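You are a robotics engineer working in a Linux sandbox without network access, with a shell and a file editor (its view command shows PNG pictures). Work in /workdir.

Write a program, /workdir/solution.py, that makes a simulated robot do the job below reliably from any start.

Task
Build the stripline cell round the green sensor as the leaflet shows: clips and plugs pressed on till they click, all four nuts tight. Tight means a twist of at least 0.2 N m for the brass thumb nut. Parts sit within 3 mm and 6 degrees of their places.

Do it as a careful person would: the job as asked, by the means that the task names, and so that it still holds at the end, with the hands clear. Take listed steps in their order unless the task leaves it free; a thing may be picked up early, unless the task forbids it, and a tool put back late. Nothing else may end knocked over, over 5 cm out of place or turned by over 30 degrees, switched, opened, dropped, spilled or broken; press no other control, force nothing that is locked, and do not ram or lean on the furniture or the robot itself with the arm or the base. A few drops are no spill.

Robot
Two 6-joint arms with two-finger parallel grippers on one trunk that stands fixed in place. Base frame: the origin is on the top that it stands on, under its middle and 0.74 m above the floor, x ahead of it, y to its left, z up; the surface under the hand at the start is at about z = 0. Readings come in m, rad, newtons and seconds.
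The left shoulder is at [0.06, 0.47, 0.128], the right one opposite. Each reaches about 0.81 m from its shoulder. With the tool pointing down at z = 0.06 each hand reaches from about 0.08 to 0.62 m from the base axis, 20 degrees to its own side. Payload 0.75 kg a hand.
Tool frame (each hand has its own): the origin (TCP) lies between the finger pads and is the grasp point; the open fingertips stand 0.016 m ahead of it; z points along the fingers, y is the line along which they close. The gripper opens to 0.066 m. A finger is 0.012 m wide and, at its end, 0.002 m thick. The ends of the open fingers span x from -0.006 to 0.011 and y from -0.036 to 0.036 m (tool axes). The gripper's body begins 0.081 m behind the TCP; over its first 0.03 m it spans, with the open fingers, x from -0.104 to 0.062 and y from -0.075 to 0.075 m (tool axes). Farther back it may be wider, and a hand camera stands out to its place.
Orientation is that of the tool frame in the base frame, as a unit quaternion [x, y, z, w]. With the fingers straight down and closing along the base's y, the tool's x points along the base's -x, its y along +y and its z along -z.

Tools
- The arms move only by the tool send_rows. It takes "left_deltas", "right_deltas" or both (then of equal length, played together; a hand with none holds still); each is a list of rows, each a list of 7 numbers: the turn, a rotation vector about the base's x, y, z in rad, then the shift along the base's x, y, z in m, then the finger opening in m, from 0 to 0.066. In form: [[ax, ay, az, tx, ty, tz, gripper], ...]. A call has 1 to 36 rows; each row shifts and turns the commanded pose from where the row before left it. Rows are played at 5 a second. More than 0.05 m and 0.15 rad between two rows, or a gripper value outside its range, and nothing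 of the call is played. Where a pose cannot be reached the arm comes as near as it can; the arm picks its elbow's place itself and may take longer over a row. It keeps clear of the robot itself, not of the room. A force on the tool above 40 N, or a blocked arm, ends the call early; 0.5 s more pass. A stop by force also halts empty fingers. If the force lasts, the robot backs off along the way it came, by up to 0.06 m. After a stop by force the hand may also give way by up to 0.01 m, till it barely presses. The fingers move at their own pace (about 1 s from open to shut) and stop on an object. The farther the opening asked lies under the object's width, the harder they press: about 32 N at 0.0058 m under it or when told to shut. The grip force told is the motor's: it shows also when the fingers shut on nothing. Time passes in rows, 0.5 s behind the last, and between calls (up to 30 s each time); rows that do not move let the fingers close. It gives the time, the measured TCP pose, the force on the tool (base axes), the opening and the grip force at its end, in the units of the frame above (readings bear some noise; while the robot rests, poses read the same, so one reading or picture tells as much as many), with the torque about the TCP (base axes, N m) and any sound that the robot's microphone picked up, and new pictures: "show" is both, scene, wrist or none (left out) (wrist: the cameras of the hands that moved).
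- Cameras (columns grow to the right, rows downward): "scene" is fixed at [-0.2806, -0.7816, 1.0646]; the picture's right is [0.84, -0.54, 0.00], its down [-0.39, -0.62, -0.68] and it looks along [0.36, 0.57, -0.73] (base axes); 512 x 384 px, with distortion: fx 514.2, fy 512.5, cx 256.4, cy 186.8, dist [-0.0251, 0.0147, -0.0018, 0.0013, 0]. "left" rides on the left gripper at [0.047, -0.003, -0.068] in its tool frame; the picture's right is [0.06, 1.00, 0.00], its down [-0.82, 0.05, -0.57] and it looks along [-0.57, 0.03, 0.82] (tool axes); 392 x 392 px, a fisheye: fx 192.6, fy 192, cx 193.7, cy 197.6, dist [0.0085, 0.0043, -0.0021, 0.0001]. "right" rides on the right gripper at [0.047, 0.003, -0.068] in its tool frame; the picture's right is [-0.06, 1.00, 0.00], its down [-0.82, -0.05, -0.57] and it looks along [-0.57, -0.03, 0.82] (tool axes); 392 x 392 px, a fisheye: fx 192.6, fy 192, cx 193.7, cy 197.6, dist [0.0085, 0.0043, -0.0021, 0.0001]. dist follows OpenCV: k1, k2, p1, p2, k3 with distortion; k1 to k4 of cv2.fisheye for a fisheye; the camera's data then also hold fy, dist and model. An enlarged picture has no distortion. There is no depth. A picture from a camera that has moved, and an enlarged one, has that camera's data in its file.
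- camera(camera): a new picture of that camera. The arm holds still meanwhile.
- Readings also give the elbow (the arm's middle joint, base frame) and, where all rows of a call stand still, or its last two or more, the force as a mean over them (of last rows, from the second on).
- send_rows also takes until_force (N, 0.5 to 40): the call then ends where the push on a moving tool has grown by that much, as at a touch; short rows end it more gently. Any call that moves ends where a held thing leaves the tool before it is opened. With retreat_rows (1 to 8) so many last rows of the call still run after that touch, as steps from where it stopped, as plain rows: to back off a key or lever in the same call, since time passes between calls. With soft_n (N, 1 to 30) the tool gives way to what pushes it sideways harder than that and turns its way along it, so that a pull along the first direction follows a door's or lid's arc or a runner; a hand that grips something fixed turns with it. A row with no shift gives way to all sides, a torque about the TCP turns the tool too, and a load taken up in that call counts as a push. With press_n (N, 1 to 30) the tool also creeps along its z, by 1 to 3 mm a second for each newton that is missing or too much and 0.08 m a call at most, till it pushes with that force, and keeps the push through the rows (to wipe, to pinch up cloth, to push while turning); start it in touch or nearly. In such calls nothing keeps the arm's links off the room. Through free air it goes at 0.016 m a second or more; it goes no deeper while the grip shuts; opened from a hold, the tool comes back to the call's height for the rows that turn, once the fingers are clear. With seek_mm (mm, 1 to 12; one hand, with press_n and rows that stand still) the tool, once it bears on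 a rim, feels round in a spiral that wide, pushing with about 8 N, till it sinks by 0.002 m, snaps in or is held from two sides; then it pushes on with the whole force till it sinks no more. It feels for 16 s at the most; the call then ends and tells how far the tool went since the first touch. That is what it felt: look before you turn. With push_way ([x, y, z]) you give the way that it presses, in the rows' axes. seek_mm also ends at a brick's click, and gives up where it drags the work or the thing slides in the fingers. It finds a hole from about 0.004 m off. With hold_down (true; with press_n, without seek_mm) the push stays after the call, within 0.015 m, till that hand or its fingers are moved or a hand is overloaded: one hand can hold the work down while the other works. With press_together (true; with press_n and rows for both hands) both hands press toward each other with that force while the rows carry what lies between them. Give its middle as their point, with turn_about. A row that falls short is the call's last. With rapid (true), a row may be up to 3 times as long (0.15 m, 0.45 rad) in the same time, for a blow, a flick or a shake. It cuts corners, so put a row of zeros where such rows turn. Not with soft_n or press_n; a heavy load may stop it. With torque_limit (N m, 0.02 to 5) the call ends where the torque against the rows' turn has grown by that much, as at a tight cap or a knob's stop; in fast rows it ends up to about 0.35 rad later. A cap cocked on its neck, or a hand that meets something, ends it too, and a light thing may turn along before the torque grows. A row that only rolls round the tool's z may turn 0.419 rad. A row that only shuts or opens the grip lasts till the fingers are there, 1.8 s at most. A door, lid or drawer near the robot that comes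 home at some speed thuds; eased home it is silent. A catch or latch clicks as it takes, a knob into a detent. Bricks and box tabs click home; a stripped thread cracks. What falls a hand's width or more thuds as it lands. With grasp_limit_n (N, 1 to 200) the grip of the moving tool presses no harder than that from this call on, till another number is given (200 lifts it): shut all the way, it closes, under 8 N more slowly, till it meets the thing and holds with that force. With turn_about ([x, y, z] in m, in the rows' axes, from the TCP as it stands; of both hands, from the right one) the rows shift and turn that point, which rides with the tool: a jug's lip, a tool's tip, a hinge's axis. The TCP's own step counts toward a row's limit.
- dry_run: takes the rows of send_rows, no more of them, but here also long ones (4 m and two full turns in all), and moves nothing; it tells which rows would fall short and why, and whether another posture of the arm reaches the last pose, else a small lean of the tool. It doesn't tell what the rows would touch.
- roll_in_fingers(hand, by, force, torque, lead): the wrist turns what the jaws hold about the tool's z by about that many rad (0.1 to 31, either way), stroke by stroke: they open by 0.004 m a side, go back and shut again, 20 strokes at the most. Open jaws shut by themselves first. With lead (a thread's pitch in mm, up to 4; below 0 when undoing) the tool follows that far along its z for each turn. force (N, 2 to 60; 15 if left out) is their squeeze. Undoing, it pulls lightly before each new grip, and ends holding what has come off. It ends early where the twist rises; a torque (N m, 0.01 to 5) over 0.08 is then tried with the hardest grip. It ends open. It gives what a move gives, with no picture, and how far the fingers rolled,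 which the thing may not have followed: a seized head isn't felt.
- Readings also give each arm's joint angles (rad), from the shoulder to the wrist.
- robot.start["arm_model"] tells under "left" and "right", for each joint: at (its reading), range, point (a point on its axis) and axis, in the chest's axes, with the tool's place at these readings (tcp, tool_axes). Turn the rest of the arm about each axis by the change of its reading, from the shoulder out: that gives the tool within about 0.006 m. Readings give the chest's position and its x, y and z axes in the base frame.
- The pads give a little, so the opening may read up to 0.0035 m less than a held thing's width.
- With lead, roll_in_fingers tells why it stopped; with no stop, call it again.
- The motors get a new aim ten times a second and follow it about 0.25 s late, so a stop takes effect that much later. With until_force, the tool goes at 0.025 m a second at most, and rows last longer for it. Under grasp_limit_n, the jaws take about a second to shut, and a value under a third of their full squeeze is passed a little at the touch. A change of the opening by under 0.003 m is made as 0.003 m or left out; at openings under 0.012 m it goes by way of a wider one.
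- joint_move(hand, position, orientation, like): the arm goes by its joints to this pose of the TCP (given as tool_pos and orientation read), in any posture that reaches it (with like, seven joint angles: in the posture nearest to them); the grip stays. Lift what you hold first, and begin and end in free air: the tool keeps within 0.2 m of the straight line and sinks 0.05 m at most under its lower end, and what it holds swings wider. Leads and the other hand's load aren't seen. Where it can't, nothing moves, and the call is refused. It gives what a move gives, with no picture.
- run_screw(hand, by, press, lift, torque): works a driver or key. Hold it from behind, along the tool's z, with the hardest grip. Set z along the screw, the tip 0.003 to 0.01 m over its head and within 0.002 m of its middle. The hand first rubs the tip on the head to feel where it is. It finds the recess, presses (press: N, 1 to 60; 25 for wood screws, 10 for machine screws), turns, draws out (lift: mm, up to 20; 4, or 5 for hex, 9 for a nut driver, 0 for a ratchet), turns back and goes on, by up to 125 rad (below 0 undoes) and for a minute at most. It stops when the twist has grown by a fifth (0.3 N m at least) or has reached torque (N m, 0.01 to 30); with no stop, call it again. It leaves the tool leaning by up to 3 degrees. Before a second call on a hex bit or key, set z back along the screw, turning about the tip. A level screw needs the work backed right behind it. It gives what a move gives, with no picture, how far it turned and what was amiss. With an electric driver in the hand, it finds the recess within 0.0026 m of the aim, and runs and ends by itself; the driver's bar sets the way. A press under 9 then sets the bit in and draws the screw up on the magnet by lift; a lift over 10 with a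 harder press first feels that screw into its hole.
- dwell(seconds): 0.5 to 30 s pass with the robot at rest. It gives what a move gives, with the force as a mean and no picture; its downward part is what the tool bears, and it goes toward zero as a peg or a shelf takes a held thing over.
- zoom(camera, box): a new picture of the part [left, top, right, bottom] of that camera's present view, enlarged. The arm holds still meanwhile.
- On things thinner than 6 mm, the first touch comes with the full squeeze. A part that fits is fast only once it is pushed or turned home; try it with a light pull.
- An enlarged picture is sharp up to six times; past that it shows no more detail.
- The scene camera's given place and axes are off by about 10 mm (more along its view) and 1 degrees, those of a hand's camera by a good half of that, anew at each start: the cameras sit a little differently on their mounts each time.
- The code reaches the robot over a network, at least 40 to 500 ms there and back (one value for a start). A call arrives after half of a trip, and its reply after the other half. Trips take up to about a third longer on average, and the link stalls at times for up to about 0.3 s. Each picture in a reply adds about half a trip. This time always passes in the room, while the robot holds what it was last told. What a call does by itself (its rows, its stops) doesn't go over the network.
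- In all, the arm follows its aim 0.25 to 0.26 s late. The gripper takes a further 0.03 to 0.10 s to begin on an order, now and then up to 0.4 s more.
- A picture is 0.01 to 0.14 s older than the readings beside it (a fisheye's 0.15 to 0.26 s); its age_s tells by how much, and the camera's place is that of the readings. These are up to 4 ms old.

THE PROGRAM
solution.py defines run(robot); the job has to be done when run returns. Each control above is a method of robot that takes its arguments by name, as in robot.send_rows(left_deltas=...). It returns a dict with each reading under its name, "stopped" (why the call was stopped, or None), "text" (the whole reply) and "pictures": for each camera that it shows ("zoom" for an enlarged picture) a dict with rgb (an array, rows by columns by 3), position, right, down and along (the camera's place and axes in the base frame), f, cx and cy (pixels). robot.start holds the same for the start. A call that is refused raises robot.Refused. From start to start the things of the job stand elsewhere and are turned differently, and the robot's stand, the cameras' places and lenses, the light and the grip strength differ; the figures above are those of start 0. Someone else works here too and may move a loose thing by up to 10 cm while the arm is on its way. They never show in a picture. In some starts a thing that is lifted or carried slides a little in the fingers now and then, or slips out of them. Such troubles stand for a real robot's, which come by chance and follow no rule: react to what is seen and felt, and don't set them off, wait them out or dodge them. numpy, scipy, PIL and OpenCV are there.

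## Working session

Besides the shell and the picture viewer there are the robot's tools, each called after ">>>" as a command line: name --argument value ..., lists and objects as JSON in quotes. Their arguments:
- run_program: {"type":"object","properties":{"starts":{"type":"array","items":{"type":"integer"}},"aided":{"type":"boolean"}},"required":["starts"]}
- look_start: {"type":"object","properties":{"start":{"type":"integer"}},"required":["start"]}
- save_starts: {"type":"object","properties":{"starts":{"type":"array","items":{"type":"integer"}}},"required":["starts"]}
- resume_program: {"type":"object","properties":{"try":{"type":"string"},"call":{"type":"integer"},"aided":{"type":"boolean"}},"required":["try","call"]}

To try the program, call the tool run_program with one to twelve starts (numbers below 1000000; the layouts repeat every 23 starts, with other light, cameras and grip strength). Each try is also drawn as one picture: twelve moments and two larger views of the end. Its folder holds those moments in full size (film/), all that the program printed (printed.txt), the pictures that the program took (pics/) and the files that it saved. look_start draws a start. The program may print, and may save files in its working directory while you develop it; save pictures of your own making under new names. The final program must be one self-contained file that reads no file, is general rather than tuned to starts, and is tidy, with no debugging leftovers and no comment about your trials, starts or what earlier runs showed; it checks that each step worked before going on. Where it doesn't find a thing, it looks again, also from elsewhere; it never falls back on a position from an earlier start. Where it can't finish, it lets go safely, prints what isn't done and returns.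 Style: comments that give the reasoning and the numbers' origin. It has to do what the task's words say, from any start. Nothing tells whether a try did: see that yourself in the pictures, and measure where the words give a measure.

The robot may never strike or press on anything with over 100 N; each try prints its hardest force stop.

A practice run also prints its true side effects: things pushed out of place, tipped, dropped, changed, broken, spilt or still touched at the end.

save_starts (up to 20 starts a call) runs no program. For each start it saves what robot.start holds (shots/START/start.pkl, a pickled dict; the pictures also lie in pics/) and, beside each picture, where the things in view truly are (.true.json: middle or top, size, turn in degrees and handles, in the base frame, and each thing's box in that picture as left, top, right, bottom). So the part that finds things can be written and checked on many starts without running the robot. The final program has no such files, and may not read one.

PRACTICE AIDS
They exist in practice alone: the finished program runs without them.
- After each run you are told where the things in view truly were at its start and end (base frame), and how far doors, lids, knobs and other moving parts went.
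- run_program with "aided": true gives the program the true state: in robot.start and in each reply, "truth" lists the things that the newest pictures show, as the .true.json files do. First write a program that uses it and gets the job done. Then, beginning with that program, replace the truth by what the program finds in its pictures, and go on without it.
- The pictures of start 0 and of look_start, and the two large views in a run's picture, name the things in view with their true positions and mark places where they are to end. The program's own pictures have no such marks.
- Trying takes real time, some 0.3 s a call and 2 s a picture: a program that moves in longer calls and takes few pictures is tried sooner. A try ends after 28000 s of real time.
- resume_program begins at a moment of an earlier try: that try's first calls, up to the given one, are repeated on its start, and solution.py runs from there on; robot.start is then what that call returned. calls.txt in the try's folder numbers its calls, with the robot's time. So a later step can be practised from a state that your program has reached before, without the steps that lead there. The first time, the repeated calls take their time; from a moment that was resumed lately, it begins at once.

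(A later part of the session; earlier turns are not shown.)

```bash
cd /workdir && cat src/80_plan.py src/85_job.py
```

```text
# ---------------------------------------------------------------------------------------------
# Choosing grips and ways

PAD = np.array([3, 0, 11]) * MM                          # where the pads, which toe in, bear on a part
SPINS = frame(about(Z, np.arange(24) * 15 * DEG))
HALF_TURNS = SPINS[::12]
STEEPEST = 56 * DEG                                      # farther from upright, the hand's cameras meet the bench


def lean_of(T):
    return np.arccos(np.clip(-T[..., 2, 2], -1, 1))


def grip_on(kind, tilt):
    """The tool's pose in the part's frame: closing across it, and tilted about that line from above its top."""
    across = about(Z, 0 if kind.round else np.pi / 2)
    return frame(across @ about(Y, np.pi + tilt), Z * kind.hold) @ frame(p=-PAD)


def fingertips_at(point, leans):
    """Tool poses with the shut fingertips at this point, leaning by these angles (degrees) to all sides."""
    tips = frame(p=-FINGER[0][:2].mean(0))
    return np.concatenate([frame(p=point) @ SPINS @ frame(pointing(0, Y * lean * DEG)) @ tips for lean in leans])


def squared(hold):
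    """The pads centre a part and square it to themselves; only within their plane is its pose in the tool free."""
    return frame(swing(hold[:3, :3] @ np.round(hold[1, :3]), Y) @ hold[:3, :3], hold[:3, 3] * [1, 0, 1])


def spins_of(part):
    """The turns about its own axis that leave the part as it is, and the line across it level."""
    return SPINS if part.kind.round and part.rest is not LYING else HALF_TURNS


def opening_for(kind):
    return kind.width + 10 * MM


def pose_costs(arm, poses, relief, opening, rise):
    """How awkward each tool pose is, coming down from `rise` above it (inf: it can't be done)."""
    q = arm.bent.solve(np.stack([poses, shifted(poses, Z * rise)]))
    room = arm.room(q).min(0)
    costs = np.full(len(poses), np.inf)
    chosen = np.flatnonzero((room > 0) & (lean_of(poses) < STEEPEST))
    chosen = chosen[relief.clears(arm.link_points(q[0, chosen]), 0.05, 0.04)]
    slim, bulky = (apply(poses[chosen], points) for points in hand_points(opening))
    extra = (np.maximum(0.022 - arm.foot_room(q).min(0), 0) / 0.01) ** 2      # that room is known to about 10 mm
    for failed in arm.shunned:                           # a pose also counts for those below it
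        extra += 3 * (norm(gap(poses, failed) / [0.02, 0.02, 0.08, 0.45, 0.45, 0.45], axis=-1) < 1)
    for aside, penalty in ((2, 2.0), (4, 0.8), (8, 0.25), (14, 0)):
        clear = relief.clears(slim, aside * MM, 1 * MM) & relief.clears(bulky, (aside + 6) * MM, (4 + aside) * MM)
        chosen, slim, bulky = chosen[clear], slim[clear], bulky[clear]
        costs[chosen] = penalty
    return costs + extra + 1.5 * lean_of(poses) ** 2 + 1.5 * np.maximum(0.25 - room, 0) + 0.1 * np.abs(q[0] - arm.q).max(1)


class Plan:
    """An arm takes the part, spun about its own axis by `spin`, with the tool at `grip`, and brings it to `goal`.

    That is a seat if the plan is `direct`, and else a place on the bench. A part that is swept, not carried,
    is pushed from behind, or with `drag` drawn along by its top.
    """

    def __init__(self, cost, arm, part, spin, grip, goal):
        self.cost, self.arm, self.part, self.spin, self.grip, self.goal = cost, arm, part, spin, grip, goal
        self.direct, self.drag = True, False

    @property
    def start(self):
        return (self.part.levelled() if self.part.kind.round else self.part).pose @ self.spin

    @property
    def pick(self):
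        return self.start @ self.grip


def cheapest(plans):
    return min(filter(None, plans), key=lambda plan: plan.cost, default=None)


def ways_to_take(arms, part, relief):
    """For each arm and tilt of the grip, the best way to take the part, as plans without a goal."""
    kind, ways = part.kind, []
    pose = (part.levelled() if kind.round else part).pose
    spins = spins_of(part)
    for tilt in (np.arange(-30, 31, 10) if kind.large else np.arange(-140, 141, 10)) * DEG:
        poses = pose @ spins @ grip_on(kind, tilt)
        if lean_of(poses).min() > STEEPEST:
            continue
        slim = apply(poses, hand_points(opening_for(kind))[0])
        if kind is STRIP:                                # on its rest it can be reached round; off it, its edges must do
            floor = np.minimum(relief.top(slim, 2 * MM), part.bottom) + 1.1 * MM
        else:
            floor = part.bottom + 2.2 * MM
        poses = shifted(poses, np.outer(np.maximum((floor - slim[..., 2]).max(1), 0), Z))
        for arm in arms:
            costs = pose_costs(arm, poses, relief, opening_for(kind), 0.05)
            best = costs.argmin()
            if np.isfinite(costs[best]):
                ways.append(Plan(costs[best], arm, part, spins[best], inverse(pose @ spins[best]) @ poses[best], None))
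    return sorted(ways, key=lambda way: way.cost)


def best_plan(ways, goals, relief, rise):
    """The best of these ways that also brings the part to one of the goals, or None."""
    best = None
    for way in ways:
        if best and way.cost > best.cost:
            break
        costs = way.cost + pose_costs(way.arm, goals @ way.grip, relief, opening_for(way.part.kind), rise)
        if costs.min() < (best.cost if best else np.inf):
            best = Plan(costs.min(), way.arm, way.part, way.spin, way.grip, goals[costs.argmin()])
    return best


def route(arm, goal, relief, load):
    """Joint angles that lead to the tool pose `goal`: straight up, across and straight down. None if there are none."""
    points = np.vstack([*hand_points(max(arm.grip, arm.width)), load])
    points = points[np.unique(points // 0.008, axis=0, return_index=True)[1]]

    tightest = min(-0.1, arm.room(arm.q) - 0.02)

    def clear(q, margin):
        there = apply(arm.bent.pose(q), points)
        high = there[..., 2].min(-1) > 2.5 * margin      # over the parts that may not be where they were seen
        return high & (arm.room(q) > tightest) & relief.clears(there, margin, margin) \
            & relief.clears(arm.link_points(q), 0.04 + margin, 0.03 + margin)

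    def ladder(T):
        q = arm.solve(shifted(T, np.outer(np.arange(12) * 0.02, Z)))
        return q[:1 + np.cumprod(arm.room(q[1:]) > 0).sum()]

    def detours(a, b):
        yield []
        middle = (a + b) / 2
        for radius, height in ((0.35, 0.2), (0.45, 0.2), (0.3, 0.26), (0.22, 0.18)):
            spot = arm.chain.shoulder * [1, 1, 0] + about(Z, middle[0] * arm.chain.senses[0]) @ [radius, 0, height]
            yield [np.r_[arm.solve(frame(pointing(0), spot))[:5], middle[5]]]

    up, down = ladder(arm.pose), ladder(goal)
    for margin in (0.024, 0.014, 0.008):
        free_up, free_down = (np.flatnonzero(clear(steps, margin)) for steps in (up, down))
        paths = []
        for higher in range(0, 9, 2) if len(free_up) and len(free_down) else ():
            i, j = (free[min(higher, len(free) - 1)] for free in (free_up, free_down))
            paths += [(i, j, arm.joint_path([up[i], *via, down[j]])) for via in detours(up[i], down[j])]
        for i, j, across in sorted(paths, key=lambda path: path[0] + path[1] + len(path[2])):
            if clear(np.linspace(np.vstack([up[i], across[:-1]]), across, 3)[1:].reshape(-1, 6), margin).all():
                # The arm cuts corners, so it waits a row at each.
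                return np.vstack([up[1:i + 1], up[i:i + 1][:i], across, down[:j + 1][::-1][:j and None]])
    return None


# ---------------------------------------------------------------------------------------------
# The job

class Worker:
    """Both arms at the bench: getting about and looking."""
    PLATE_SPOTS = np.array([(x, y, 0) for y in (0.03, 0.1, -0.04) for x in (0, -0.08, 0.08)])      # to look for it at

    def __init__(self, robot):
        self.robot = robot
        self.arms = [Arm(robot, side) for side in ("left", "right")]
        self.plate = Body(PLATE, flat(0.25, 0, PLATE_TOP))      # straight ahead, until it has been seen
        self.calibration = Calibration(self.arms, self.plate)
        self.bench = Bench(self.plate)
        self.parked = set()
        self.last_spot = self.plate.at                   # where a part was last handled, missed or lost

    def travel(self, arm, goal, but=(), rest=1):
        """Bring the tool to `goal` through free air, with the other arm out of the way."""
        for other in self.arms:
            if other is not arm:
                self.park(other)
        self.parked.discard(arm)
        self.go(arm, goal, but, rest)

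    def go(self, arm, goal, but=(), rest=1):
        load = apply(arm.held.pose, arm.held.kind.points) if arm.held else np.zeros((0, 3))
        arm.trim = frame()
        for _ in range(2):
            path = route(arm, goal, self.bench.relief(but), load)
            if path is None:
                break
            arm.follow(path, rest)
            if norm(gap(goal, arm.pose) / np.repeat([0.03, 0.25], 3)) < 1:
                return
        arm.shunned.append(goal)
        raise Trouble(f"the {arm.side} arm can't get where it is sent")

    def park(self, arm):
        if arm not in self.parked:
            self.go(arm, frame(pointing(0), [0.38, arm.sign * 0.44, 0.24]), rest=0)
            self.parked.add(arm)

    def look_from(self, arm, tool):
        """A view from this tool pose, or None if the arm can't get there."""
        if arm.room(arm.solve(tool)) < 0:
            return None
        try:
            self.travel(arm, tool)
        except Trouble:
            return None
        return arm.look()

    def calibrate(self, arm):
        """Learn the arm's errors, and the plate's place, from views of the plate in five unlike postures."""
        def sight(spot, distance, yaw, lean):
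            axes = pointing(arm.sign * yaw * DEG, np.array([arm.sign * lean[0], lean[1], 0]) * DEG)
            view = self.look_from(arm, arm.gaze(apply(self.plate.pose, spot * [1, arm.sign, 1]), distance, axes))
            found = view and sight_plate(view, [self.plate], [])
            if found:
                views.append((view, inverse(self.plate.pose) @ found[0] @ inverse(view.mount)))
                self.calibration.add(arm, view.q, *found)
                self.calibration.solve()
                self.bench.set_easel(self.plate.pose @ flat(0.29, 0, -PLATE_TOP))
            return found
        views = []
        if not any(sight(spot, 0.28, 0, (0, 0)) for spot in self.PLATE_SPOTS):
            raise Trouble("the base plate is nowhere to be seen")
        for y, yaw, lean in ((0.02, -50, (-20, 0)), (0.03, 60, (-10, 15)), (0.05, 0, (-10, -25)), (0.05, -110, (0, 0))):
            sight(np.array([0, y, 0]), 0.22, yaw, lean)
        return views

    def find_plate(self, arm):
        """Look for the plate from high above, in case it has been pushed far."""
        for spot in apply(self.plate.pose, self.PLATE_SPOTS * [1, arm.sign, 1]):
            view = self.look_from(arm, arm.gaze(spot, 0.3, pointing(0)))
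            found = view and sight_plate(view, self.bench.cell, arm.load(view.tool))
            if found:
                return self.bench.move_plate(view.camera @ inverse(found[0]) @ self.plate.pose)

    def follow_plate(self, arm, view):
        """The plate stands loose, and work on it may push it by some millimetres: fit its place to this view."""
        fits, prior = [], certainty(8 * MM, 8 * MM, 0.7 * MM, 0.002, 0.002, 0.04)
        for reach in (3, 8, 24):
            trial = copy.copy(view)
            fits.append((fit_camera(trial, self.bench.cell, arm.load(view.tool), prior, reach)[1], trial.camera))
        trust, camera = max(fits, key=lambda fit: fit[0])
        if trust < 0.4:
            self.find_plate(arm)
            raise Trouble("the base plate is not where it was")
        self.bench.move_plate(view.camera @ inverse(camera) @ self.plate.pose)

    def get_bearings(self):
        """Find the plate and the easel; gives the views that this took."""
        views = []
        for view, tool in [pair for arm in self.arms[::-1] for pair in self.calibrate(arm)]:
            view.tool = self.plate.pose @ tool
            views.append(view)
        foot = find_leaflet(views, self.plate)
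        if foot is None:
            raise Trouble("the easel is not to be seen, so it could not be kept clear of")
        self.bench.set_easel(foot)
        return views

    def survey(self, yaw=0):
        """Views of the whole bench, from near the easel to behind the arms' feet."""
        front, views = self.bench.easel[0].at[0], []
        for arm in sorted(self.arms, key=lambda arm: arm in self.parked):
            for x, y, z, lean in ((0.2, 0.1, 0.21, 25), (0.15, 0.2, 0.2, 20), (0.3, 0.3, 0.22, 0),
                                  (front - 0.15, 0.12, 0.21, -5), (front - 0.11, 0.3, 0.2, 0)):
                views.append(self.look_from(arm, frame(pointing(arm.sign * yaw, Y * lean * DEG), [x, arm.sign * y, z])))
        return [view for view in views if view]

    def views_of(self, spot, distance):
        """Views of this spot, one after another, with the fingers hiding another side of it in each."""
        arm = self.arms[bool(spot[1] < 0)]
        inward = unit((arm.chain.shoulder - spot) * [1, 1, 0])
        for side, lean, yaw in ((0, 0, 0), (70, 20, 110), (-70, 20, -110), (0, 25, 60), (180, 20, -60), (30, 35, 0), (-30, 35, 0)):
            axes = pointing(yaw * DEG, np.cross(Z, about(Z, side * DEG) @ inward) * lean * DEG)
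            view = self.look_from(arm, arm.gaze(spot, distance, axes))
            if view:
                yield arm, view

    def look_round(self, spot):
        return [view for _, view in itertools.islice(self.views_of(spot * [1, 1, 0], 0.25), 3)]

    def examine(self, arm, part, view=None):
        """The part as it lies now, from close above it; None if it isn't there."""
        kind, others = part.kind, self.bench.bodies([part])
        view, self.last_spot = view or arm.look(), part.middle
        if not kind.large:
            view = arm.zoom(view, part.middle + (1.2 * part.radius + 6 * MM) * AROUND)
        seen = max((settle([view], part, others, reach * MM) for reach in (2.5, 6)), key=lambda fit: fit.trust)
        if not kind.large:                               # it may have been moved a little, or lie otherwise than it seemed
            near = norm(view.grid - view.project(part.middle), axis=-1) < (0.4 * part.radius + 6 * MM) * view.scale(part.middle)
            for level in (part.bottom, 0) if 7 * MM < part.bottom < 0.025 else (part.bottom,):
                rival = best_fit([view], guesses(view, kind, kind.rests, near, view.covered([]), [], level), others)
                if rival and rival.trust > max(seen.trust + 0.03, 0.45) and not self.bench.buried(rival):
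                    seen = rival
        if seen.trust < 0.3:
            return None
        return by_its_slots(view, seen) if kind is SENSOR else seen

    def take_stock(self):
        """Find the parts, and map what else lies on the bench."""
        self.bench.list_parts(self.get_bearings() + self.survey())

    def search(self, views, kind, supports):
        """Go to what these views show of this kind, till a close look bears it out; gives whether one did."""
        for part in itertools.islice(self.bench.finds(views, kind, kind.rests, supports, 2), 6):
            for arm, view in itertools.islice(self.views_of(part.middle, 0.3 if kind.large else 0.19), 1):
                seen = self.examine(arm, part, view)
                if seen and not self.bench.buried(seen) and (kind.colour != GREY or stands_out(view, seen)):
                    self.bench.loose.append(seen)
                    self.bench.map_floor(views)
                    return True
            self.bench.phantoms.append(part)
        return False

    def fell_home(self, views, kind):
        """Whether these views show a part of this kind on an open seat; it may have slipped just above it."""
        for seat in self.bench.open_seats(kind):
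            part = self.bench.seated(kind, seat)
            seen = self.bench.borne_out(witnesses(views, part, self.bench.bodies()), part, 0.55)
            if seen:
                self.bench.loose.append(seen)
                return True
        return False

    def hunt(self, kind, spot):
        """Look for a part of this kind: round the spot where it may have got to, then all over from two sides."""
        bench, views, grey = self.bench, [], kind.colour == GREY
        for look in (lambda: self.look_round(spot), self.survey, lambda: self.survey(70 * DEG)):
            views += look()
            if self.search(views, kind, ()):
                return
            if not grey and (self.fell_home(views, kind) or self.search(views, kind, bench.supports())):
                return
        # Grey on the grey plate is hard to make out and easy to imagine, so it is looked for last.
        if grey and self.search(views, kind, bench.supports()):
            return
        bench.phantoms.clear()                           # perhaps a close look erred, or it was taken for something else
        bench.list_parts(views)
        if not bench.lying(kind):
            raise Trouble(f"no {kind.name} is to be seen")
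```

```bash
cd /workdir && cat src/87_skills.py
```

```text
WRIST_END = 2.9                                          # the last joint turns 3.05 rad each way
RUN_DOWN = 12 * np.pi                                    # a nut goes 6 mm from the thread's start to the roof, 1 mm a turn
SWEEP_GAP = 8 * MM                                       # how far behind a part the fingertips come down to push it
ROOF_TOP = PLATE_TOP + NUT.seats[0][2, 3]


class Fitter(Worker):
    """Taking parts up and putting them on."""
    earlier_clicks = 0                                   # how many had been heard when the last part was put on

    @property
    def clicked(self):
        return sum(arm.clicks for arm in self.arms) > self.earlier_clicks

    def direct_plan(self, part, relief, ways):
        """The best way to bring the part straight to a seat that is still open, or None."""
        kind, plans = part.kind, []
        for seat in self.bench.open_seats(kind):
            goals = self.plate.pose @ seat @ (SPINS if kind.round else HALF_TURNS)
            plans.append(best_plan(ways, goals, relief, kind.entry + 0.03))
        return cheapest(plans)

    def relay_plan(self, part, relief, ways):
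        """The best way to set the part down elsewhere, to be taken anew by the other hand or from another side."""
        plans = []
        for stops in itertools.islice(self.bench.free_places(part.kind, relief), 14):
            for stop in stops:
                plan = best_plan(ways, stop.pose @ spins_of(stop), relief, 0.04)
                if plan:
                    onward = self.direct_plan(stop, relief, ways_to_take(self.arms, stop, relief))
                    # A part that stands on its head may have to be laid down and then turned round as well.
                    plan.cost += onward.cost if onward else 20 + norm(stop.middle - self.plate.at) - stop.pose[2, 2]
                    plan.direct = False
                    plans.append(plan)
            if sum(plan.cost < 6 for plan in plans) > 3:
                break
        return cheapest(plans)

    def plan(self, part, aside=False, holder=None):
        """How to go on with this part, loose or in the `holder`'s fingers; with `aside`, only to another loose place."""
        relief = self.bench.relief([] if holder else [part])
        ways = [Plan(0, holder, part, frame(), inverse(part.pose), None)] if holder else ways_to_take(self.arms, part, relief)
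        direct = None if aside else self.direct_plan(part, relief, ways)
        if direct and direct.cost < 4:
            return direct
        relay = self.relay_plan(part, relief, ways)
        if holder and not relay:                         # it may have slid in so far that the fingertips land first
            relay = self.relay_plan(part, Relief(relief.heights - 8 * MM, []), ways)
        return direct if direct and (not relay or direct.cost < relay.cost + 0.5) else relay

    def sweep_plan(self, part):
        """How the shut fingertips can move a part that no grip gets round to a place where one does, or None.

        They push it from behind, or drag it by its top where they have no room there. Where no other place would help,
        they drag it by its front edge to tip it over: best across its thinnest way, and onto its proper face.
        """
        relief, plans = self.bench.relief([part]), []
        for way, length in itertools.product(SPINS[::2, :3, 0], (0.018, 0.036, 0.054)):
            steps = np.outer(np.linspace(0, length, 5), way)
            stops = shifted(part.pose, steps)
            points = apply(stops, part.kind.points)
            blocked = (relief.top(points) > points[..., 2] + 5 * MM).mean(1)      # what it touches seems to overlap it
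            if blocked.max() > blocked[0] + 0.04:
                continue
            onward = ways_to_take(self.arms, part.moved(stops[-1]), relief)
            depth = -((part.corners - part.middle) @ way).min()
            spot = part.middle - way * (depth + SWEEP_GAP)
            spot[2] = max(relief.top(spot + steps, 6 * MM).max() + 1.5 * MM, part.bottom + 5 * MM)
            drag = not onward or spot[2] > part.top - 2 * MM
            if drag:
                spot = part.middle + way * (0 if onward else depth - 3 * MM)
                spot[2] = max(height_at(spot[None], [part])[0], part.middle[2]) + 4 * MM
            outlook = onward[0].cost + 20 * length if onward else 10 + 500 * depth + way @ part.pose[:3, 2] - length
            poses = fingertips_at(spot, (0, -20, 20, -40, 40))
            for arm in self.arms:
                costs = np.max([pose_costs(arm, shifted(poses, step), relief, 0, 0.04) for step in steps[::2]], 0)
                if np.isfinite(costs.min()):
                    plan = Plan(costs.min() + outlook + 3 * drag, arm, part, frame(), frame(), stops[-1])
                    plan.grip, plan.drag = inverse(plan.start) @ poses[costs.argmin()], drag
                    plans.append(plan)
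        return cheapest(plans)

    def confirm(self, arm, part):
        """The part that has just been put on its seat, as it is now seen. One view may deceive, so doubt calls for more."""
        seen = self.examine(arm, part)
        if seen and seen.trust > 0.4 and seen.sits_at(part.pose):
            return seen
        return self.bench.borne_out(self.look_round(part.middle), part, 0.35) or seen

    def approach(self, plan, replan):
        """Hover over the part till a close look bears the plan out; gives the plan as it then stands."""
        def alike(a, b, shift, turn):
            return norm(gap(a, b)[:3]) < shift and norm(gap(a, b)[3:]) < turn

        for looks in range(4):
            arm, hover = plan.arm, shifted(plan.pick, Z * 0.045)
            arm.grip = opening_for(plan.part.kind)
            self.travel(arm, hover)
            seen = self.examine(arm, plan.part)
            self.bench.replace(plan.part, seen)
            if not seen:
                arm.shunned.append(plan.pick)            # or it shows badly from here
                raise Trouble(f"the {plan.part.kind.name} is no longer where it was")
            if looks > 1 and alike(seen.pose, plan.part.pose, 5 * MM, 12 * DEG):
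                plan.part = seen                         # two plans that are as good as each other may take turns
                return plan
            before, plan = plan, replan(seen)
            if not plan:
                raise Trouble(f"the {seen.kind.name} lies where it can't be taken")
            if plan.arm is arm and alike(plan.pick, before.pick, 15 * MM, 25 * DEG):
                return plan
        raise Trouble(f"the {seen.kind.name} looks different from each side")

    def grip(self, arm, part, pick):
        """Come down round the part and shut the fingers on it."""
        if norm(gap(pick, arm.pose)[[0, 1, 3, 4, 5]] * [1, 1, 0.05, 0.05, 0.05]) > 4 * MM:
            arm.line(shifted(pick, Z * 0.04))
        tips = apply(pick, FINGER[0])[:, 2].min()
        landing = part.top - tips                        # how far above the pick a finger could land on the part
        arm.reach(shifted(pick, Z * (landing + 5 * MM)), 2 * MM, 3 * MM)
        # The arm is soft: if a finger does land, 12 mm more of the way press with only some 12 N.
        depth = min(landing, 12 * MM)
        if arm.line(shifted(pick, Z * (landing - depth)), 0.01, True) > 3 * MM + 0.45 * depth:
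            raise Trouble(f"a finger landed on the {part.kind.name}")
        arm.reach(pick, 1.6 * MM, 1.5 * MM)
        if norm((arm.pose - pick)[:3, 3]) > 7 * MM:
            raise Trouble(f"the fingers can't get round the {part.kind.name}")
        if part.kind is STRIP and tips > part.middle[2] - 4 * MM:      # it lies flat, so the fingertips have to touch down
            arm.line(shifted(pick, Z * -4 * MM), 4 * MM, True)
            arm.bear(3)
        arm.set_grip(0)
        if not arm.feels(part.kind):
            raise Trouble(f"the fingers did not get the {part.kind.name}")

    def take(self, plan):
        arm, part = plan.arm, plan.part
        relief, least = self.bench.relief([part]), opening_for(part.kind)
        arm.grip = min((min(least + 8 * MM, OPEN), least),      # wider, if that costs no room
                       key=lambda opening: pose_costs(arm, plan.pick[None], relief, opening, 0.04)[0])
        self.bench.replace(part, None)                   # if it is missed, it has to be looked for anew
        try:
            self.grip(arm, part, plan.pick)
        except Trouble:
            arm.shunned.append(plan.pick)
            raise
        arm.held = part.moved(squared(inverse(arm.pose) @ plan.start))
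        if part.kind is PILLAR and part.rest is UPRIGHT and part.bottom > 4 * MM:
            self.bench.pegs.append(Body(PEG, flat(*part.at)))
        arm.line(shifted(arm.pose, Z * 0.04), 0.01)

    def sweep(self, plan):
        """Come down behind the part, or on it, with shut fingers, and move it to the plan's goal."""
        arm, way = plan.arm, (plan.goal - plan.part.pose)[:3, 3]
        arm.set_grip(0)
        arm.line(shifted(plan.pick, Z * 0.04))
        arm.reach(plan.pick, 2 * MM, 1.5 * MM)
        if plan.drag:
            arm.line(shifted(plan.pick, Z * -6 * MM), 4 * MM, True)
            arm.bear(3, way)
        else:
            for step in np.linspace(0, way + unit(way) * (SWEEP_GAP - 4 * MM), 7)[1:]:
                arm.line(shifted(plan.pick, step), 4 * MM, True)
                if -arm.force @ unit(way) > 12:          # more than friction reads as: it would push other things along
                    break
        arm.bear(0)
        self.lift(arm)

    def check_hold(self, arm, view):
        """Measure how the part sits in the fingers."""
        def fit(swung, shift, tilt, reach):              # how far it may be off within the pads' plane (mm, degrees, mm)
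            start = held.moved(view.tool @ frame(about(Y, swung * DEG), PAD) @ frame(p=-PAD) @ held.pose)
            prior = certainty(np.array([shift, 0.3, shift]) * MM, np.array([0.5, tilt, 0.5]) * DEG)
            part, _, trust = fit_body(views, start, behind, axes @ prior @ axes.T, reach * MM, rough=0.15 * MM)
            part.trust = trust * colours_agree(views, part, [])
            return part

        held = arm.held.moved(squared(arm.held.pose))
        views = [view] if held.kind.large else [arm.zoom(view, apply(view.tool, held.middle) + 1.1 * held.radius * AROUND)]
        axes, behind = np.kron(np.eye(2), view.tool[:3, :3]), self.bench.bodies()
        # It is as it was, unless the picture clearly shows that it has turned or slid.
        kept, *slid = fit(0, 1.5, 1, 2), fit(0, 4, 10, 3), fit(0, 6, 10, 8)
        best = max(kept, *slid, key=lambda part: part.trust + 0.015 * (part is kept))
        if best.trust < 0.55:                            # a fit doesn't find its way across more than about 20 degrees
            swung = [fit(angle, 4, 10, 4) for angle in (-50, -25, 25, 50)]
            best = max(best, *swung, key=lambda part: part.trust + 0.08 * (part is best))
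        arm.held = best.moved(inverse(view.tool) @ best.pose)
        if norm(gap(arm.held.pose, held.pose)[3:]) > 15 * DEG:      # the hand would have to lean where it may have no room
            raise Trouble(f"the {held.kind.name} has turned in the fingers")

    def take_aim(self, arm, pose, spot):
        """Go to this pose, and trim the arm's model till it agrees with the plate, above all round this spot of it."""
        hides = arm.held.kind is ROOF                    # only from 0.16 m aside does the camera see past it
        view = hides and self.look_from(arm, shifted(pose, self.plate.pose[:3, :3] @ [0.16, 0.1 * arm.sign, 0]))
        if view:
            self.follow_plate(arm, view)
        self.travel(arm, pose)
        view = arm.look()
        self.check_hold(arm, view)
        if hides:
            return
        self.follow_plate(arm, view)
        prior = certainty([1.5 * MM] * 3, [0.007] * 3)
        info, _ = fit_camera(view, self.bench.cell, arm.load(view.tool), prior, 3)
        arm.trim = view.tool @ inverse(arm.bent.pose(view.q))
        # The parts that are on have about 0.5 mm of play, so only the plate's own pins and studs count close up.
        prior = np.linalg.inv(np.linalg.inv(prior + info) + np.diag(np.square([0.7 * MM, 0.7 * MM, 0, 0, 0, 0])))
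        view = arm.zoom(view, apply(self.plate.pose, spot) + 0.025 * AROUND)
        fit_camera(view, [self.plate], arm.load(view.tool) + self.bench.built, prior, 12)
        arm.trim = view.tool @ inverse(arm.bent.pose(view.q))

    def on_plate(self, pose):
        return inverse(self.plate.pose) @ pose

    def insert(self, arm, seat):
        """Bring the held part down onto its seat (in the plate's frame); gives False if it doesn't find the way on."""
        kind, self.earlier_clicks = arm.held.kind, sum(arm.clicks for arm in self.arms)

        def above(height, aside=np.zeros(2)):
            return shifted(self.plate.pose @ seat, np.r_[aside, height]) @ inverse(arm.held.pose)

        def offset():
            return (arm.pose @ arm.held.pose - self.plate.pose @ seat)[:3, 3]

        # The chamfers catch a part that comes within about 1.2 mm. Where a light tap finds it blocked, the true
        # place is not that near, and the next tap goes to where it then most likely is.
        places = np.mgrid[-16:17, -16:17].transpose(1, 2, 0) * 0.25 * MM
        odds = (1 + np.square(places / MM).sum(-1) / 3) ** -3
        # Heights read about 1.5 mm high, and a plug's pin goes in by only 3.8 mm before it has to be pressed.
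        rim, inside = kind.entry, kind.entry - (0.5 if kind in PLUGS else 3) * MM
        for attempt in range(9):
            if attempt % 3 == 0 or not kind.large:       # a small part that is blocked turns in the fingers
                self.take_aim(arm, above(kind.entry + 0.03), seat[:3, 3] + Z * kind.entry)
            aim = places.reshape(-1, 2)[ndimage.gaussian_filter(odds, 3).argmax()]
            arm.reach(above(rim + 5 * MM, aim), 1.5 * MM, 3.5 * MM)
            start = offset()
            arm.line(above(rim - 2.5 * MM, aim), 4 * MM, True)
            if kind is SENSOR:                           # rubbed across its nest it tips in; rubbed along, it drops in
                self.rub(arm, above(0), 3 * MM)
                if offset()[2] > 1.2 * MM:
                    self.rub(arm, above(0), 4 * MM)
            for _ in range(2):
                if offset()[2] > inside:
                    arm.bear(7)
            if offset()[2] < inside:
                break
            for tried in (start, offset()):
                odds *= 1 - 0.6 * np.exp(-np.square((places - tried[:2]) / (1.2 * MM)).sum(-1))
            rim = np.clip(offset()[2], kind.entry, kind.entry + 4 * MM)
            arm.line(above(rim + 0.012, aim))
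        else:
            arm.shunned.append(above(0))
            return False
        # Down in stages, lest a jam be pushed hard. A part jams while it is not far on, or is pushed sideways.
        nudges = [0 * X, X, -X, Y, -Y]
        while offset()[2] > kind.proud + 1.5 * MM and kind not in PLUGS and nudges:
            height = offset()[2]
            stage = 0.012 if height > kind.entry - 0.02 else 0.026
            arm.line(above(max(height - stage, kind.proud - 2 * MM), offset()[:2]), 7 * MM, True)
            if offset()[2] < kind.proud + 3.5 * MM:
                break
            if offset()[2] > height - 2.5 * MM:
                arm.bear(9, nudges.pop(0) * 1.5 * MM)
        if offset()[2] > kind.proud + 0.012:
            raise Trouble(f"the {kind.name} sticks half way")
        if kind is ROOF:                                 # it can hang on its studs, 3 mm short of the pillars
            self.rub(arm, arm.pose, 2 * MM)
        if kind in PUSH_FITS:
            self.press(arm)
        return True

    def press(self, arm):
        for force in (17, 29):                           # push fits take up to 25 N; the robot stops at 40 N
            if not self.clicked:
                arm.bear(force)

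    def rub(self, arm, pose, reach):
        """Push lightly, and slide the tool to both sides of this pose: across the plate, along it, and back."""
        for way in (X, -X, Y, -Y, 0 * X):
            arm.bear(7, (self.plate.pose[:3, :3] @ way * reach + (pose - arm.pose)[:3, 3]) * [1, 1, 0])

    def set_down(self, arm, goal):
        """Put the held part on the bench. Its height is known to 3 mm, so the arm aims that much lower."""
        self.travel(arm, shifted(goal, Z * 0.035) @ inverse(arm.held.pose))
        self.check_hold(arm, arm.look())
        pose = goal @ inverse(arm.held.pose)
        tips = apply(pose, hand_points(arm.width)[0])[:, 2].min()
        for height in (5 * MM, -3 * MM):
            arm.line(shifted(pose, Z * (height - min(tips, 0))), 8 * MM, True)
        arm.bear(4)

    def let_go(self, arm, opening):
        arm.bear(5 if arm.held and arm.held.kind in PUSH_FITS else 0)      # the least pull may undo a push fit
        arm.held, arm.trim = None, frame()
        arm.set_grip(opening)
        self.lift(arm)

    def lift(self, arm):
        """Rise by 40 mm. A command that lay deep in what was touched may need a second move to get there."""
        above = shifted(arm.pose, Z * 0.04)
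        if arm.line(above) < -0.015:
            arm.line(above)

    def hand_for(self, poses, opening, but=()):
        """The arm, and the one of these tool poses, that suit each other best."""
        relief = self.bench.relief(but)
        costs = np.array([pose_costs(arm, poses, relief, opening, 0.04) for arm in self.arms])
        if np.isinf(costs.min()):
            raise Trouble("neither hand can get there")
        side, best = np.unravel_index(costs.argmin(), costs.shape)
        return self.arms[side], poses[best]

    def hover(self, arm, pose, part):
        """Go over a tool pose at a part that is built in; gives that pose as a close look at the part corrects it."""
        self.travel(arm, shifted(pose, Z * 0.04))
        arm.settle_aim()
        own = inverse(part.pose) @ pose
        self.follow_plate(arm, arm.look())
        seen = self.examine(arm, part)
        if seen and seen.sits_at(part.pose):
            return shifted(part.pose @ own, (seen.middle - part.middle) * [1, 1, 0])
        if part.turned > np.pi or part.kind is ROOF:     # it can't have left its thread, or its four studs
            return part.pose @ own
        self.bench.built.remove(part)
        self.bench.replace(part, seen)
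        raise Trouble(f"the {part.kind.name} is not on its seat")

    def press_home(self, part):
        """Press on the part's top with the shut fingertips; in a grip it would slide from about 22 N on."""
        poses = fingertips_at(np.r_[part.at[:2], part.top], (0, -10, 10))
        arm, pose = self.hand_for(poses, opening_for(part.kind), [part])
        arm.grip = opening_for(part.kind)
        pose = self.hover(arm, pose, part)
        arm.set_grip(0)
        arm.reach(shifted(pose, Z * 6 * MM), 1.5 * MM, 3 * MM)
        arm.line(shifted(pose, Z * -2 * MM), 4 * MM, True)
        self.press(arm)
        arm.bear(0)
        self.lift(arm)
        if not self.clicked:
            arm.shunned.append(pose)
            raise Trouble(f"the {part.kind.name} does not click")

    def shake_roof(self, roof):
        """Take the roof by its handle, and rub it down onto the pillars."""
        arm, pose = self.hand_for(roof.pose @ HALF_TURNS @ grip_on(ROOF, 0), opening_for(ROOF), [roof])
        arm.grip = opening_for(ROOF)
        self.grip(arm, roof, self.hover(arm, pose, roof))
        self.rub(arm, arm.pose, 2 * MM)
        self.let_go(arm, opening_for(ROOF))

    def grip_nut(self, nut, wrist):
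        """Grip a nut on its stud with the wrist at this angle; gives the arm, and the twist that its friction reads as."""
        # The nut has to be on the tool's axis, and the fingertips 5.5 mm over the roof in the end. As the nut runs
        # down between them, it draws them along by 0.4 of its way.
        spot = np.r_[nut.at[:2], ROOF_TOP + 5.5 * MM + 0.4 * (nut.at[2] - ROOF_TOP) + FINGER[0][0, 2]]
        arm, pose = self.hand_for(frame(p=spot) @ SPINS @ frame(INVERTED), opening_for(NUT), [nut])
        pose = pose @ frame(about(Z, wrist - arm.bent.solve(pose)[5] * arm.chain.senses[5]))
        pose = pose @ frame(p=-0.8 * MM * X)             # the pads' middle is a little off that axis
        arm.grip, idle = opening_for(NUT), []
        pose = self.hover(arm, pose, nut)
        for _ in range(4):
            arm.roll(0.02)
            idle.append(arm.twist)
        self.grip(arm, nut, pose)
        return arm, np.mean(idle[1:])

    def turn_nut(self, arm, nut, angle, **options):
        """Turn the gripped nut on, with a new grip first if the wrist has no room; gives False if it blocked."""
        if arm.wrist + angle > WRIST_END + 0.05:
            arm.set_grip(opening_for(NUT))
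            arm.roll(-WRIST_END - arm.wrist)
            arm.set_grip(0)
        if not arm.feels(NUT):
            raise Trouble("the nut has left the fingers")
        start = arm.wrist
        free = arm.roll(angle, **options)
        nut.turned += arm.wrist - start
        nut.pose = flat(*nut.at[:2], ROOF_TOP + NUT.proud * max(1 - nut.turned / RUN_DOWN, 0))
        return free

    def screw(self, nut):
        """Run the nut down and tighten it."""
        arm, idle = self.grip_nut(nut, -WRIST_END)
        free, snug = True, nut.turned > RUN_DOWN - 3
        while free and nut.turned < RUN_DOWN - 3:
            first = nut.turned < 1                       # the thread takes only under a light push
            if first:
                arm.bear(4)
            stroke = min(2 * WRIST_END, RUN_DOWN - 2.5 - nut.turned)
            free = self.turn_nut(arm, nut, stroke, torque_limit=0.2) and arm.twist - idle < 0.2
            if first:
                arm.bear(0)
        # On its seat the nut's twist grows by 0.7 N m for each rad. A reading scatters by 0.025 N m, so the last two
        # count. From about 0.35 N m on the pads ride over the nut's corners, so they are not turned on for long.
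        twists, strained, wary = [0, 0], 0, 14 if snug else 4
        while min(twists[-2:]) < 0.27 and strained < 16 and len(twists) < 110:
            strained = strained + 1 if max(twists[-2:]) > 0.12 else 0
            self.turn_nut(arm, nut, 0.04 if strained or len(twists) < wary else 0.2)
            twists.append(arm.twist - idle)
        self.let_go(arm, opening_for(NUT))
        if np.minimum(twists[1:], twists[:-1]).max() < 0.22:
            nut.turned = min(nut.turned, RUN_DOWN - 4)
            raise Trouble("a nut does not get tight")

    def loosen(self, nut):
        """Back the nut off by nearly a turn."""
        arm, _ = self.grip_nut(nut, WRIST_END)
        self.turn_nut(arm, nut, -2 * WRIST_END)
        self.let_go(arm, opening_for(NUT))
```

```bash
cd /workdir && cat src/90_run.py; cat dev/spies.py dev/head.py
```

```text
class Builder(Fitter):
    """The leaflet's steps, each tried anew while there is hope."""

    def __init__(self, robot):
        super().__init__(robot)
        self.troubles = (Trouble, robot.Refused)
        self.done = []

    @property
    def holder(self):
        return next((arm for arm in self.arms if arm.held), None)

    def persist(self, step, *arguments, tries=5):
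        """Do a step; after a trouble, get the hands free of the work and begin it again."""
        for attempt in range(tries):
            try:
                return step(*arguments)
            except self.troubles as trouble:
                print(f"Trouble: {trouble}")
                self.recover()
                if attempt == tries - 1:
                    raise

    def recover(self):
        for arm in self.arms:
            if arm in self.parked:
                continue
            with contextlib.suppress(*self.troubles):
                arm.bear(0)
                if arm.held and not arm.feels(arm.held.kind):
                    arm.held, self.last_spot = None, arm.pose[:3, 3]
                if not arm.held and arm.grip < arm.width - 2 * MM:      # shut on something that it isn't to carry
                    arm.set_grip(min(arm.width + 0.01, OPEN))
                if arm.pose[2, 3] < 0.16:
                    self.lift(arm)

    def dislodge(self, part):
        """Push a part out from where no grip gets round it. It has to be looked for anew, also if that can't be done."""
        plan = self.sweep_plan(part)
        if plan:
            plan = self.approach(plan, self.sweep_plan)
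            self.sweep(plan)
            part = plan.part
        self.last_spot = part.middle
        self.bench.replace(part, None)

    def fetch(self, kind, aside):
        """Take up a part of this kind; gives the plan for it."""
        def replan(part):
            return self.plan(part, aside)
        plan = cheapest(map(replan, self.bench.lying(kind)))
        if not plan:
            self.dislodge(self.bench.lying(kind)[0])
            raise Trouble(f"the {kind.name} lay where it couldn't be taken")
        plan = self.approach(plan, replan)
        self.take(plan)
        return plan

    def locate(self, kind):
        """See to it that a part of this kind is in hand, or that it is known where they all are."""
        if not self.holder and self.bench.missing(kind):
            self.hunt(kind, self.last_spot)

    def move(self, kind, aside=False):
        """Bring a part of this kind a stage on: onto its seat, or to a place from where that can be done."""
        plan = self.plan(self.holder.held, aside, self.holder) if self.holder else self.fetch(kind, aside)
        if not plan:
            raise Trouble(f"the {kind.name} can't be put anywhere as it is held")
        if plan.direct:
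            seat = self.on_plate(plan.goal)
            if not self.insert(plan.arm, seat):          # a new grip may do better
                return self.move(kind, aside=True)
            part = self.bench.seated(kind, seat)
        else:
            self.set_down(plan.arm, plan.goal)
            part = Part(kind, plan.goal)
        self.bench.loose.append(part)
        self.let_go(plan.arm, opening_for(kind))
        if plan.direct and not self.clicked:
            self.bench.replace(part, self.confirm(plan.arm, part))

    def fit(self, kind):
        """Put one part of this kind on its seat, by way of the bench where no hand can do it in one go."""
        for _ in range(6):
            self.locate(kind)
            if self.bench.adopt(kind):
                return
            self.move(kind)
        raise Trouble(f"no way was found to bring the {kind.name} to its seat")

    def uncover_strip(self):
        """The roof may have slid onto the strip, and may hide it."""
        under, strips = Relief.of(self.bench.lying(ROOF)), self.bench.lying(STRIP)
        if self.holder or not strips or under.top(apply(strips[0].pose, STRIP.points), 2 * MM).any():
            self.locate(ROOF)
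            self.move(ROOF, aside=True)

    def build(self):
        self.persist(self.take_stock, tries=2)
        for kind in STEPS:
            if kind is STRIP:
                self.persist(self.uncover_strip)
            for count in range(len(kind.seats)):
                self.persist(self.fill, kind, count + 1, tries=10)
            if kind is NUT:
                self.tighten_nuts()
            self.done.append(kind)

    def fill(self, kind, count):
        """See to it that this many parts of a kind are on their seats, and have clicked where they should."""
        while len(self.bench.on_seats(kind)) < count:
            self.fit(kind)
        if kind in PUSH_FITS and not self.clicked:
            self.press_home(self.bench.on_seats(kind)[-1])

    def tighten_next(self):
        """Tighten the nut that has the farthest to go; gives False if none is left."""
        self.fill(NUT, len(NUT.seats))
        nuts = self.bench.on_seats(NUT)
        nut = min(nuts, key=lambda nut: (nut.tight, nut.turned))
        if nut.tight:
            return False
        before = nut.turned
        self.screw(nut)
        if nut.turned - before > 1:                      # it may have drawn the roof away from under the others
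            for other in nuts:
                other.tight = False
        nut.tight = nut.turned > RUN_DOWN - 5
        if not nut.tight:                                # blocked nearly 1 mm early or more: the roof hangs on a stud
            for other in nuts:
                if other.turned:
                    self.loosen(other)
            self.shake_roof(*self.bench.on_seats(ROOF))
        return True

    def tighten_nuts(self):
        """Go round the nuts till each has been found tight after the last one that gave."""
        if all(self.persist(self.tighten_next) for _ in range(20)):
            raise Trouble("the nuts keep coming loose")

    def clear_off(self):
        """Put down what is still held, and take the hands away."""
        for arm in self.arms:
            with contextlib.suppress(*self.troubles):
                if arm.held:
                    self.persist(self.move, arm.held.kind, True, tries=2)
            with contextlib.suppress(*self.troubles):
                self.persist(self.park, arm, tries=2)


def run(robot):
    builder = Builder(robot)
    try:
        builder.build()
        print("The cell is built.")
    except builder.troubles:
        print("Not done:", ", ".join(kind.name for kind in STEPS if kind not in builder.done))
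    builder.clear_off()
spy(Arm,'send',lambda r,a,*x,**k:tell(r) and 'torque grew' not in tell(r) and say('   ',tell(r)))
def post(r): return 'E' if r.rest is ON_END else 'L' if r.rest is LYING else 'I' if r.rest is INVERTED else 'U'
spy(Worker,'examine',lambda r,W,a,p,v=None:say('  seen',p.kind.name,a.side[0],*((mmdeg(gap(r.pose,p.pose))[:5].round(1),r.trust,post(r),r.bottom/MM) if r else ['NONE'])))
_ch=Fitter.check_hold
def ch(W,a,v):
    h=a.held.pose
    try: _ch(W,a,v)
    finally: say('  held',mmdeg(gap(a.held.pose,h)).round(1)[[0,1,2,4]],[round(float(a.held.trust),2)]*3,'w',a.width/MM)
Fitter.check_hold=ch
FC=[0,0,0]; _fc=fit_camera
def fit_camera(*a):
    r=_fc(*a); FC.append(round(float(r[1]),2)); return r
_ta=Fitter.take_aim
def ta(W,a,*x):
    p=W.plate.pose; n=len(FC)
    try: _ta(W,a,*x)
    finally: say('  plate',mmdeg(gap(W.plate.pose,p))[[0,1,5]].round(1),np.array((FC[n:]+[0,0,0])[:3]),'trim',mmdeg(gap(a.pose,a.bent.pose(a.q))).round(1),FC[-1])
Fitter.take_aim=ta
GOAL=[None]
_ins=Fitter.insert
def ins(W,a,goal):
    GOAL[0]=W,goal
    try: return _ins(W,a,goal)
    finally: GOAL[0]=None
Fitter.insert=ins
def where(a): return mmdeg(gap(a.pose@a.held.pose,GOAL[0][0].plate.pose@GOAL[0][1])).round(1)[:3] if GOAL[0] is not None else ''
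spy(Arm,'line',lambda r,a,T,step=0,touching=False:touching and GOAL[0] is not None and say('    at',where(a),a.force))
_bear=Arm.bear
def bear(a,f,*x):
    p=a.pose; _bear(a,f,*x)
    if f>5: say('    bear',f,mmdeg(gap(a.pose,p)).round(1)[:3],where(a),a.force)
Arm.bear=bear
TW=[]
spy(Arm,'roll',lambda r,a,ang,**k:(ang>0 and TW.append(('' if ang<0.1 else '*' if ang<1 else f'[{(a.pose[2,3]-.1075)/MM:.0f}]')+f'{100*a.twist:.0f}'+('' if r else 'STOP'))))
_screw=Fitter.screw
def screw(W,n):
    TW.clear(); t=n.turned
    try: return _screw(W,n)
    finally: say('screw',n.at[:2],t,n.turned,' '.join(TW))
Fitter.screw=screw
spy(Worker,'follow_plate',lambda r,W,a,v:max(FC[-3:])<0.52 and say('  weak plate',FC[-3:]))
_take=Fitter.take
def take(W,p):
    say('take',p.part.kind.name,p.arm.side[0],'direct' if p.direct else f'to {p.goal[:2,3].round(2)}',p.cost,round(lean_of(p.pick)/DEG),round(lean_of(p.goal@p.grip)/DEG),p.part.middle.round(3).tolist()); _take(W,p)
Fitter.take=take
spy(Worker,'take_stock',lambda r,W:say('missing',[(k.name,W.bench.missing(k)) for k in STEPS if W.bench.missing(k)],'weak',[(p.kind.name,round(float(p.trust),2)) for p in W.bench.loose if p.trust<0.5]))
spy(Worker,'hunt',lambda r,W,k,s:say('hunt',k.name,[(p.middle.round(3).tolist(),post(p),round(float(p.trust),2)) for p in W.bench.lying(k)]))
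_rec=Builder.recover
def rec(W): say('TROUBLE above'); _rec(W)
Builder.recover=rec
_fit=Builder.fit
def fit(W,k):
    checkpoint(W,f'{k.name.split()[0]}{len(k.seats)-len(W.bench.open_seats(k))}'); return _fit(W,k)
Builder.fit=fit
_run=run
def run(robot):
    try: _run(Rec(robot))
    finally: save_log()
spy(Fitter,'sweep',lambda r,W,p:say('sweep',p.part.kind.name,p.arm.side[0],p.part.middle.round(3).tolist(),(p.goal-p.part.pose)[:2,3]/MM,p.cost,round(lean_of(p.pick)/DEG),p.arm.force))
_sa=Arm.settle_aim
def sa(a):
    p,aim=a.pose,a.aim; c=sys._getframe(1).f_code.co_name; _sa(a)
    if c=='command' or norm(gap(a.pose,p)[:3])>6*MM: say('resync',c,sys._getframe(3).f_code.co_name,a.side[0],mmdeg(gap(a.chain.pose(a.aim),a.chain.pose(aim))).round(0),'moved',mmdeg(gap(a.pose,p)).round(0))
Arm.settle_aim=sa

# ---- dev harness
import pickle, time, sys, traceback, os, json, glob
np.set_printoptions(precision=2,suppress=True,linewidth=170)
LOG=[]; BASE=[0]; T0=time.time()
KIND={k.name:k for k in STEPS+[HOLDER]}
NAMES={'green sensor':SENSOR,'white insulator':INSULATOR,'copper strip':STRIP,'contact clip':CLIP,'pillar':PILLAR,'cell roof':ROOF,'brass thumb nut':NUT,'blue attenuator':BLUE_PLUG,'red load':RED_PLUG}
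def _pack(r):
    r=dict(r)
    if r.get('pictures'):
        r['pictures']={c:{**p,'rgb':cv2.imencode('.png',p['rgb'],[cv2.IMWRITE_PNG_COMPRESSION,1])[1]} for c,p in r['pictures'].items()}
    return r
class Rec:
    def __init__(s,robot):
        s.r=robot; s.start=robot.start; s.Refused=robot.Refused; LOG.append(('start',{},_pack(robot.start))); s.last=robot.start
    def __getattr__(s,n):
        def f(**k):
            t=time.time()
            try: r=getattr(s.r,n)(**k)
            except s.Refused as e:
                LOG.append((n,k,{'refused':str(e)})); raise
            r['wall']=time.time()-t; LOG.append((n,k,_pack(r)))
            if 't' in r: s.last=r
            return r
        return f
def save_log(): pickle.dump(LOG,open('log.pkl','wb'))
def ncall(): return BASE[0]+len(LOG)-1
import builtins
def _trace(*a):
    with open('trace.txt','a') as f: builtins.print(*a,file=f)
def print(*a): _trace(*a); builtins.print(f'[{ncall()}]',*[str(x)[:90] for x in a])
def say(*a):
    _trace(f'[{ncall()}]',*[np.round(x,2) if isinstance(x,(float,np.floating,np.ndarray)) else x for x in a])
def mmdeg(g): return np.r_[g[:3]/MM,g[3:]/DEG]
class _P(pickle.Pickler):
    def persistent_id(s,o):
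        if isinstance(o,Rec): return ('robot',)
        if isinstance(o,Kind): return ('kind',o.name)
        if isinstance(o,type) and o.__name__ in globals() and globals()[o.__name__] is o and o.__module__==Rec.__module__: return ('class',o.__name__)
    def reducer_override(s,o):
        if type(o).__module__==Rec.__module__ and not isinstance(o,type) and hasattr(o,'__dict__') and not callable(o): return (object.__new__,(type(o),),o.__dict__)
        return NotImplemented
def checkpoint(W,name):
    c=W.bench.cached; W.bench.cached=None; tr=W.__dict__.pop('troubles',None)
    with open(f'cp_{name}.pkl','wb') as f: _P(f).dump((ncall(),W))
    __import__('shutil').copy(f'cp_{name}.pkl',f'at_{ncall()}.pkl')
    W.bench.cached=c; W.troubles=tr; say('CP',name,round(W.robot.last.get('t')),round(time.time()-T0))
def restore(R,path):
    class U(pickle.Unpickler):
        def persistent_load(s,p): return R if p[0]=='robot' else KIND[p[1]] if p[0]=='kind' else globals()[p[1]]
    BASE[0],W=U(open(path,'rb')).load(); W.troubles=(Trouble,R.Refused)
    for a in W.arms:
        if 'lag' in a.__dict__: a.pull=a.q+a.__dict__.pop('lag')
    for p in W.bench.built+W.bench.loose: p.__dict__.setdefault('turned',0.0); p.__dict__.setdefault('tight',False)
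    return W
def truth_parts(s):
    T={}
    for f in glob.glob(f'/workdir/shots/{s}/pics/*.true.json'):
        for t in json.load(open(f))['things']: T[(t['name'],tuple(t['centre']))]=t
    return list(T.values())
def spy(cls,name,after):
    old=getattr(cls,name)
    def new(s,*a,**k):
        r=old(s,*a,**k); after(r,s,*a,**k); return r
    setattr(cls,name,new)
def tell(r):
    t=r['text'].split('\n'); return ' | '.join(x for x in t if not x.startswith(('left','right','chest','t:','stops so far')))[:400]
```

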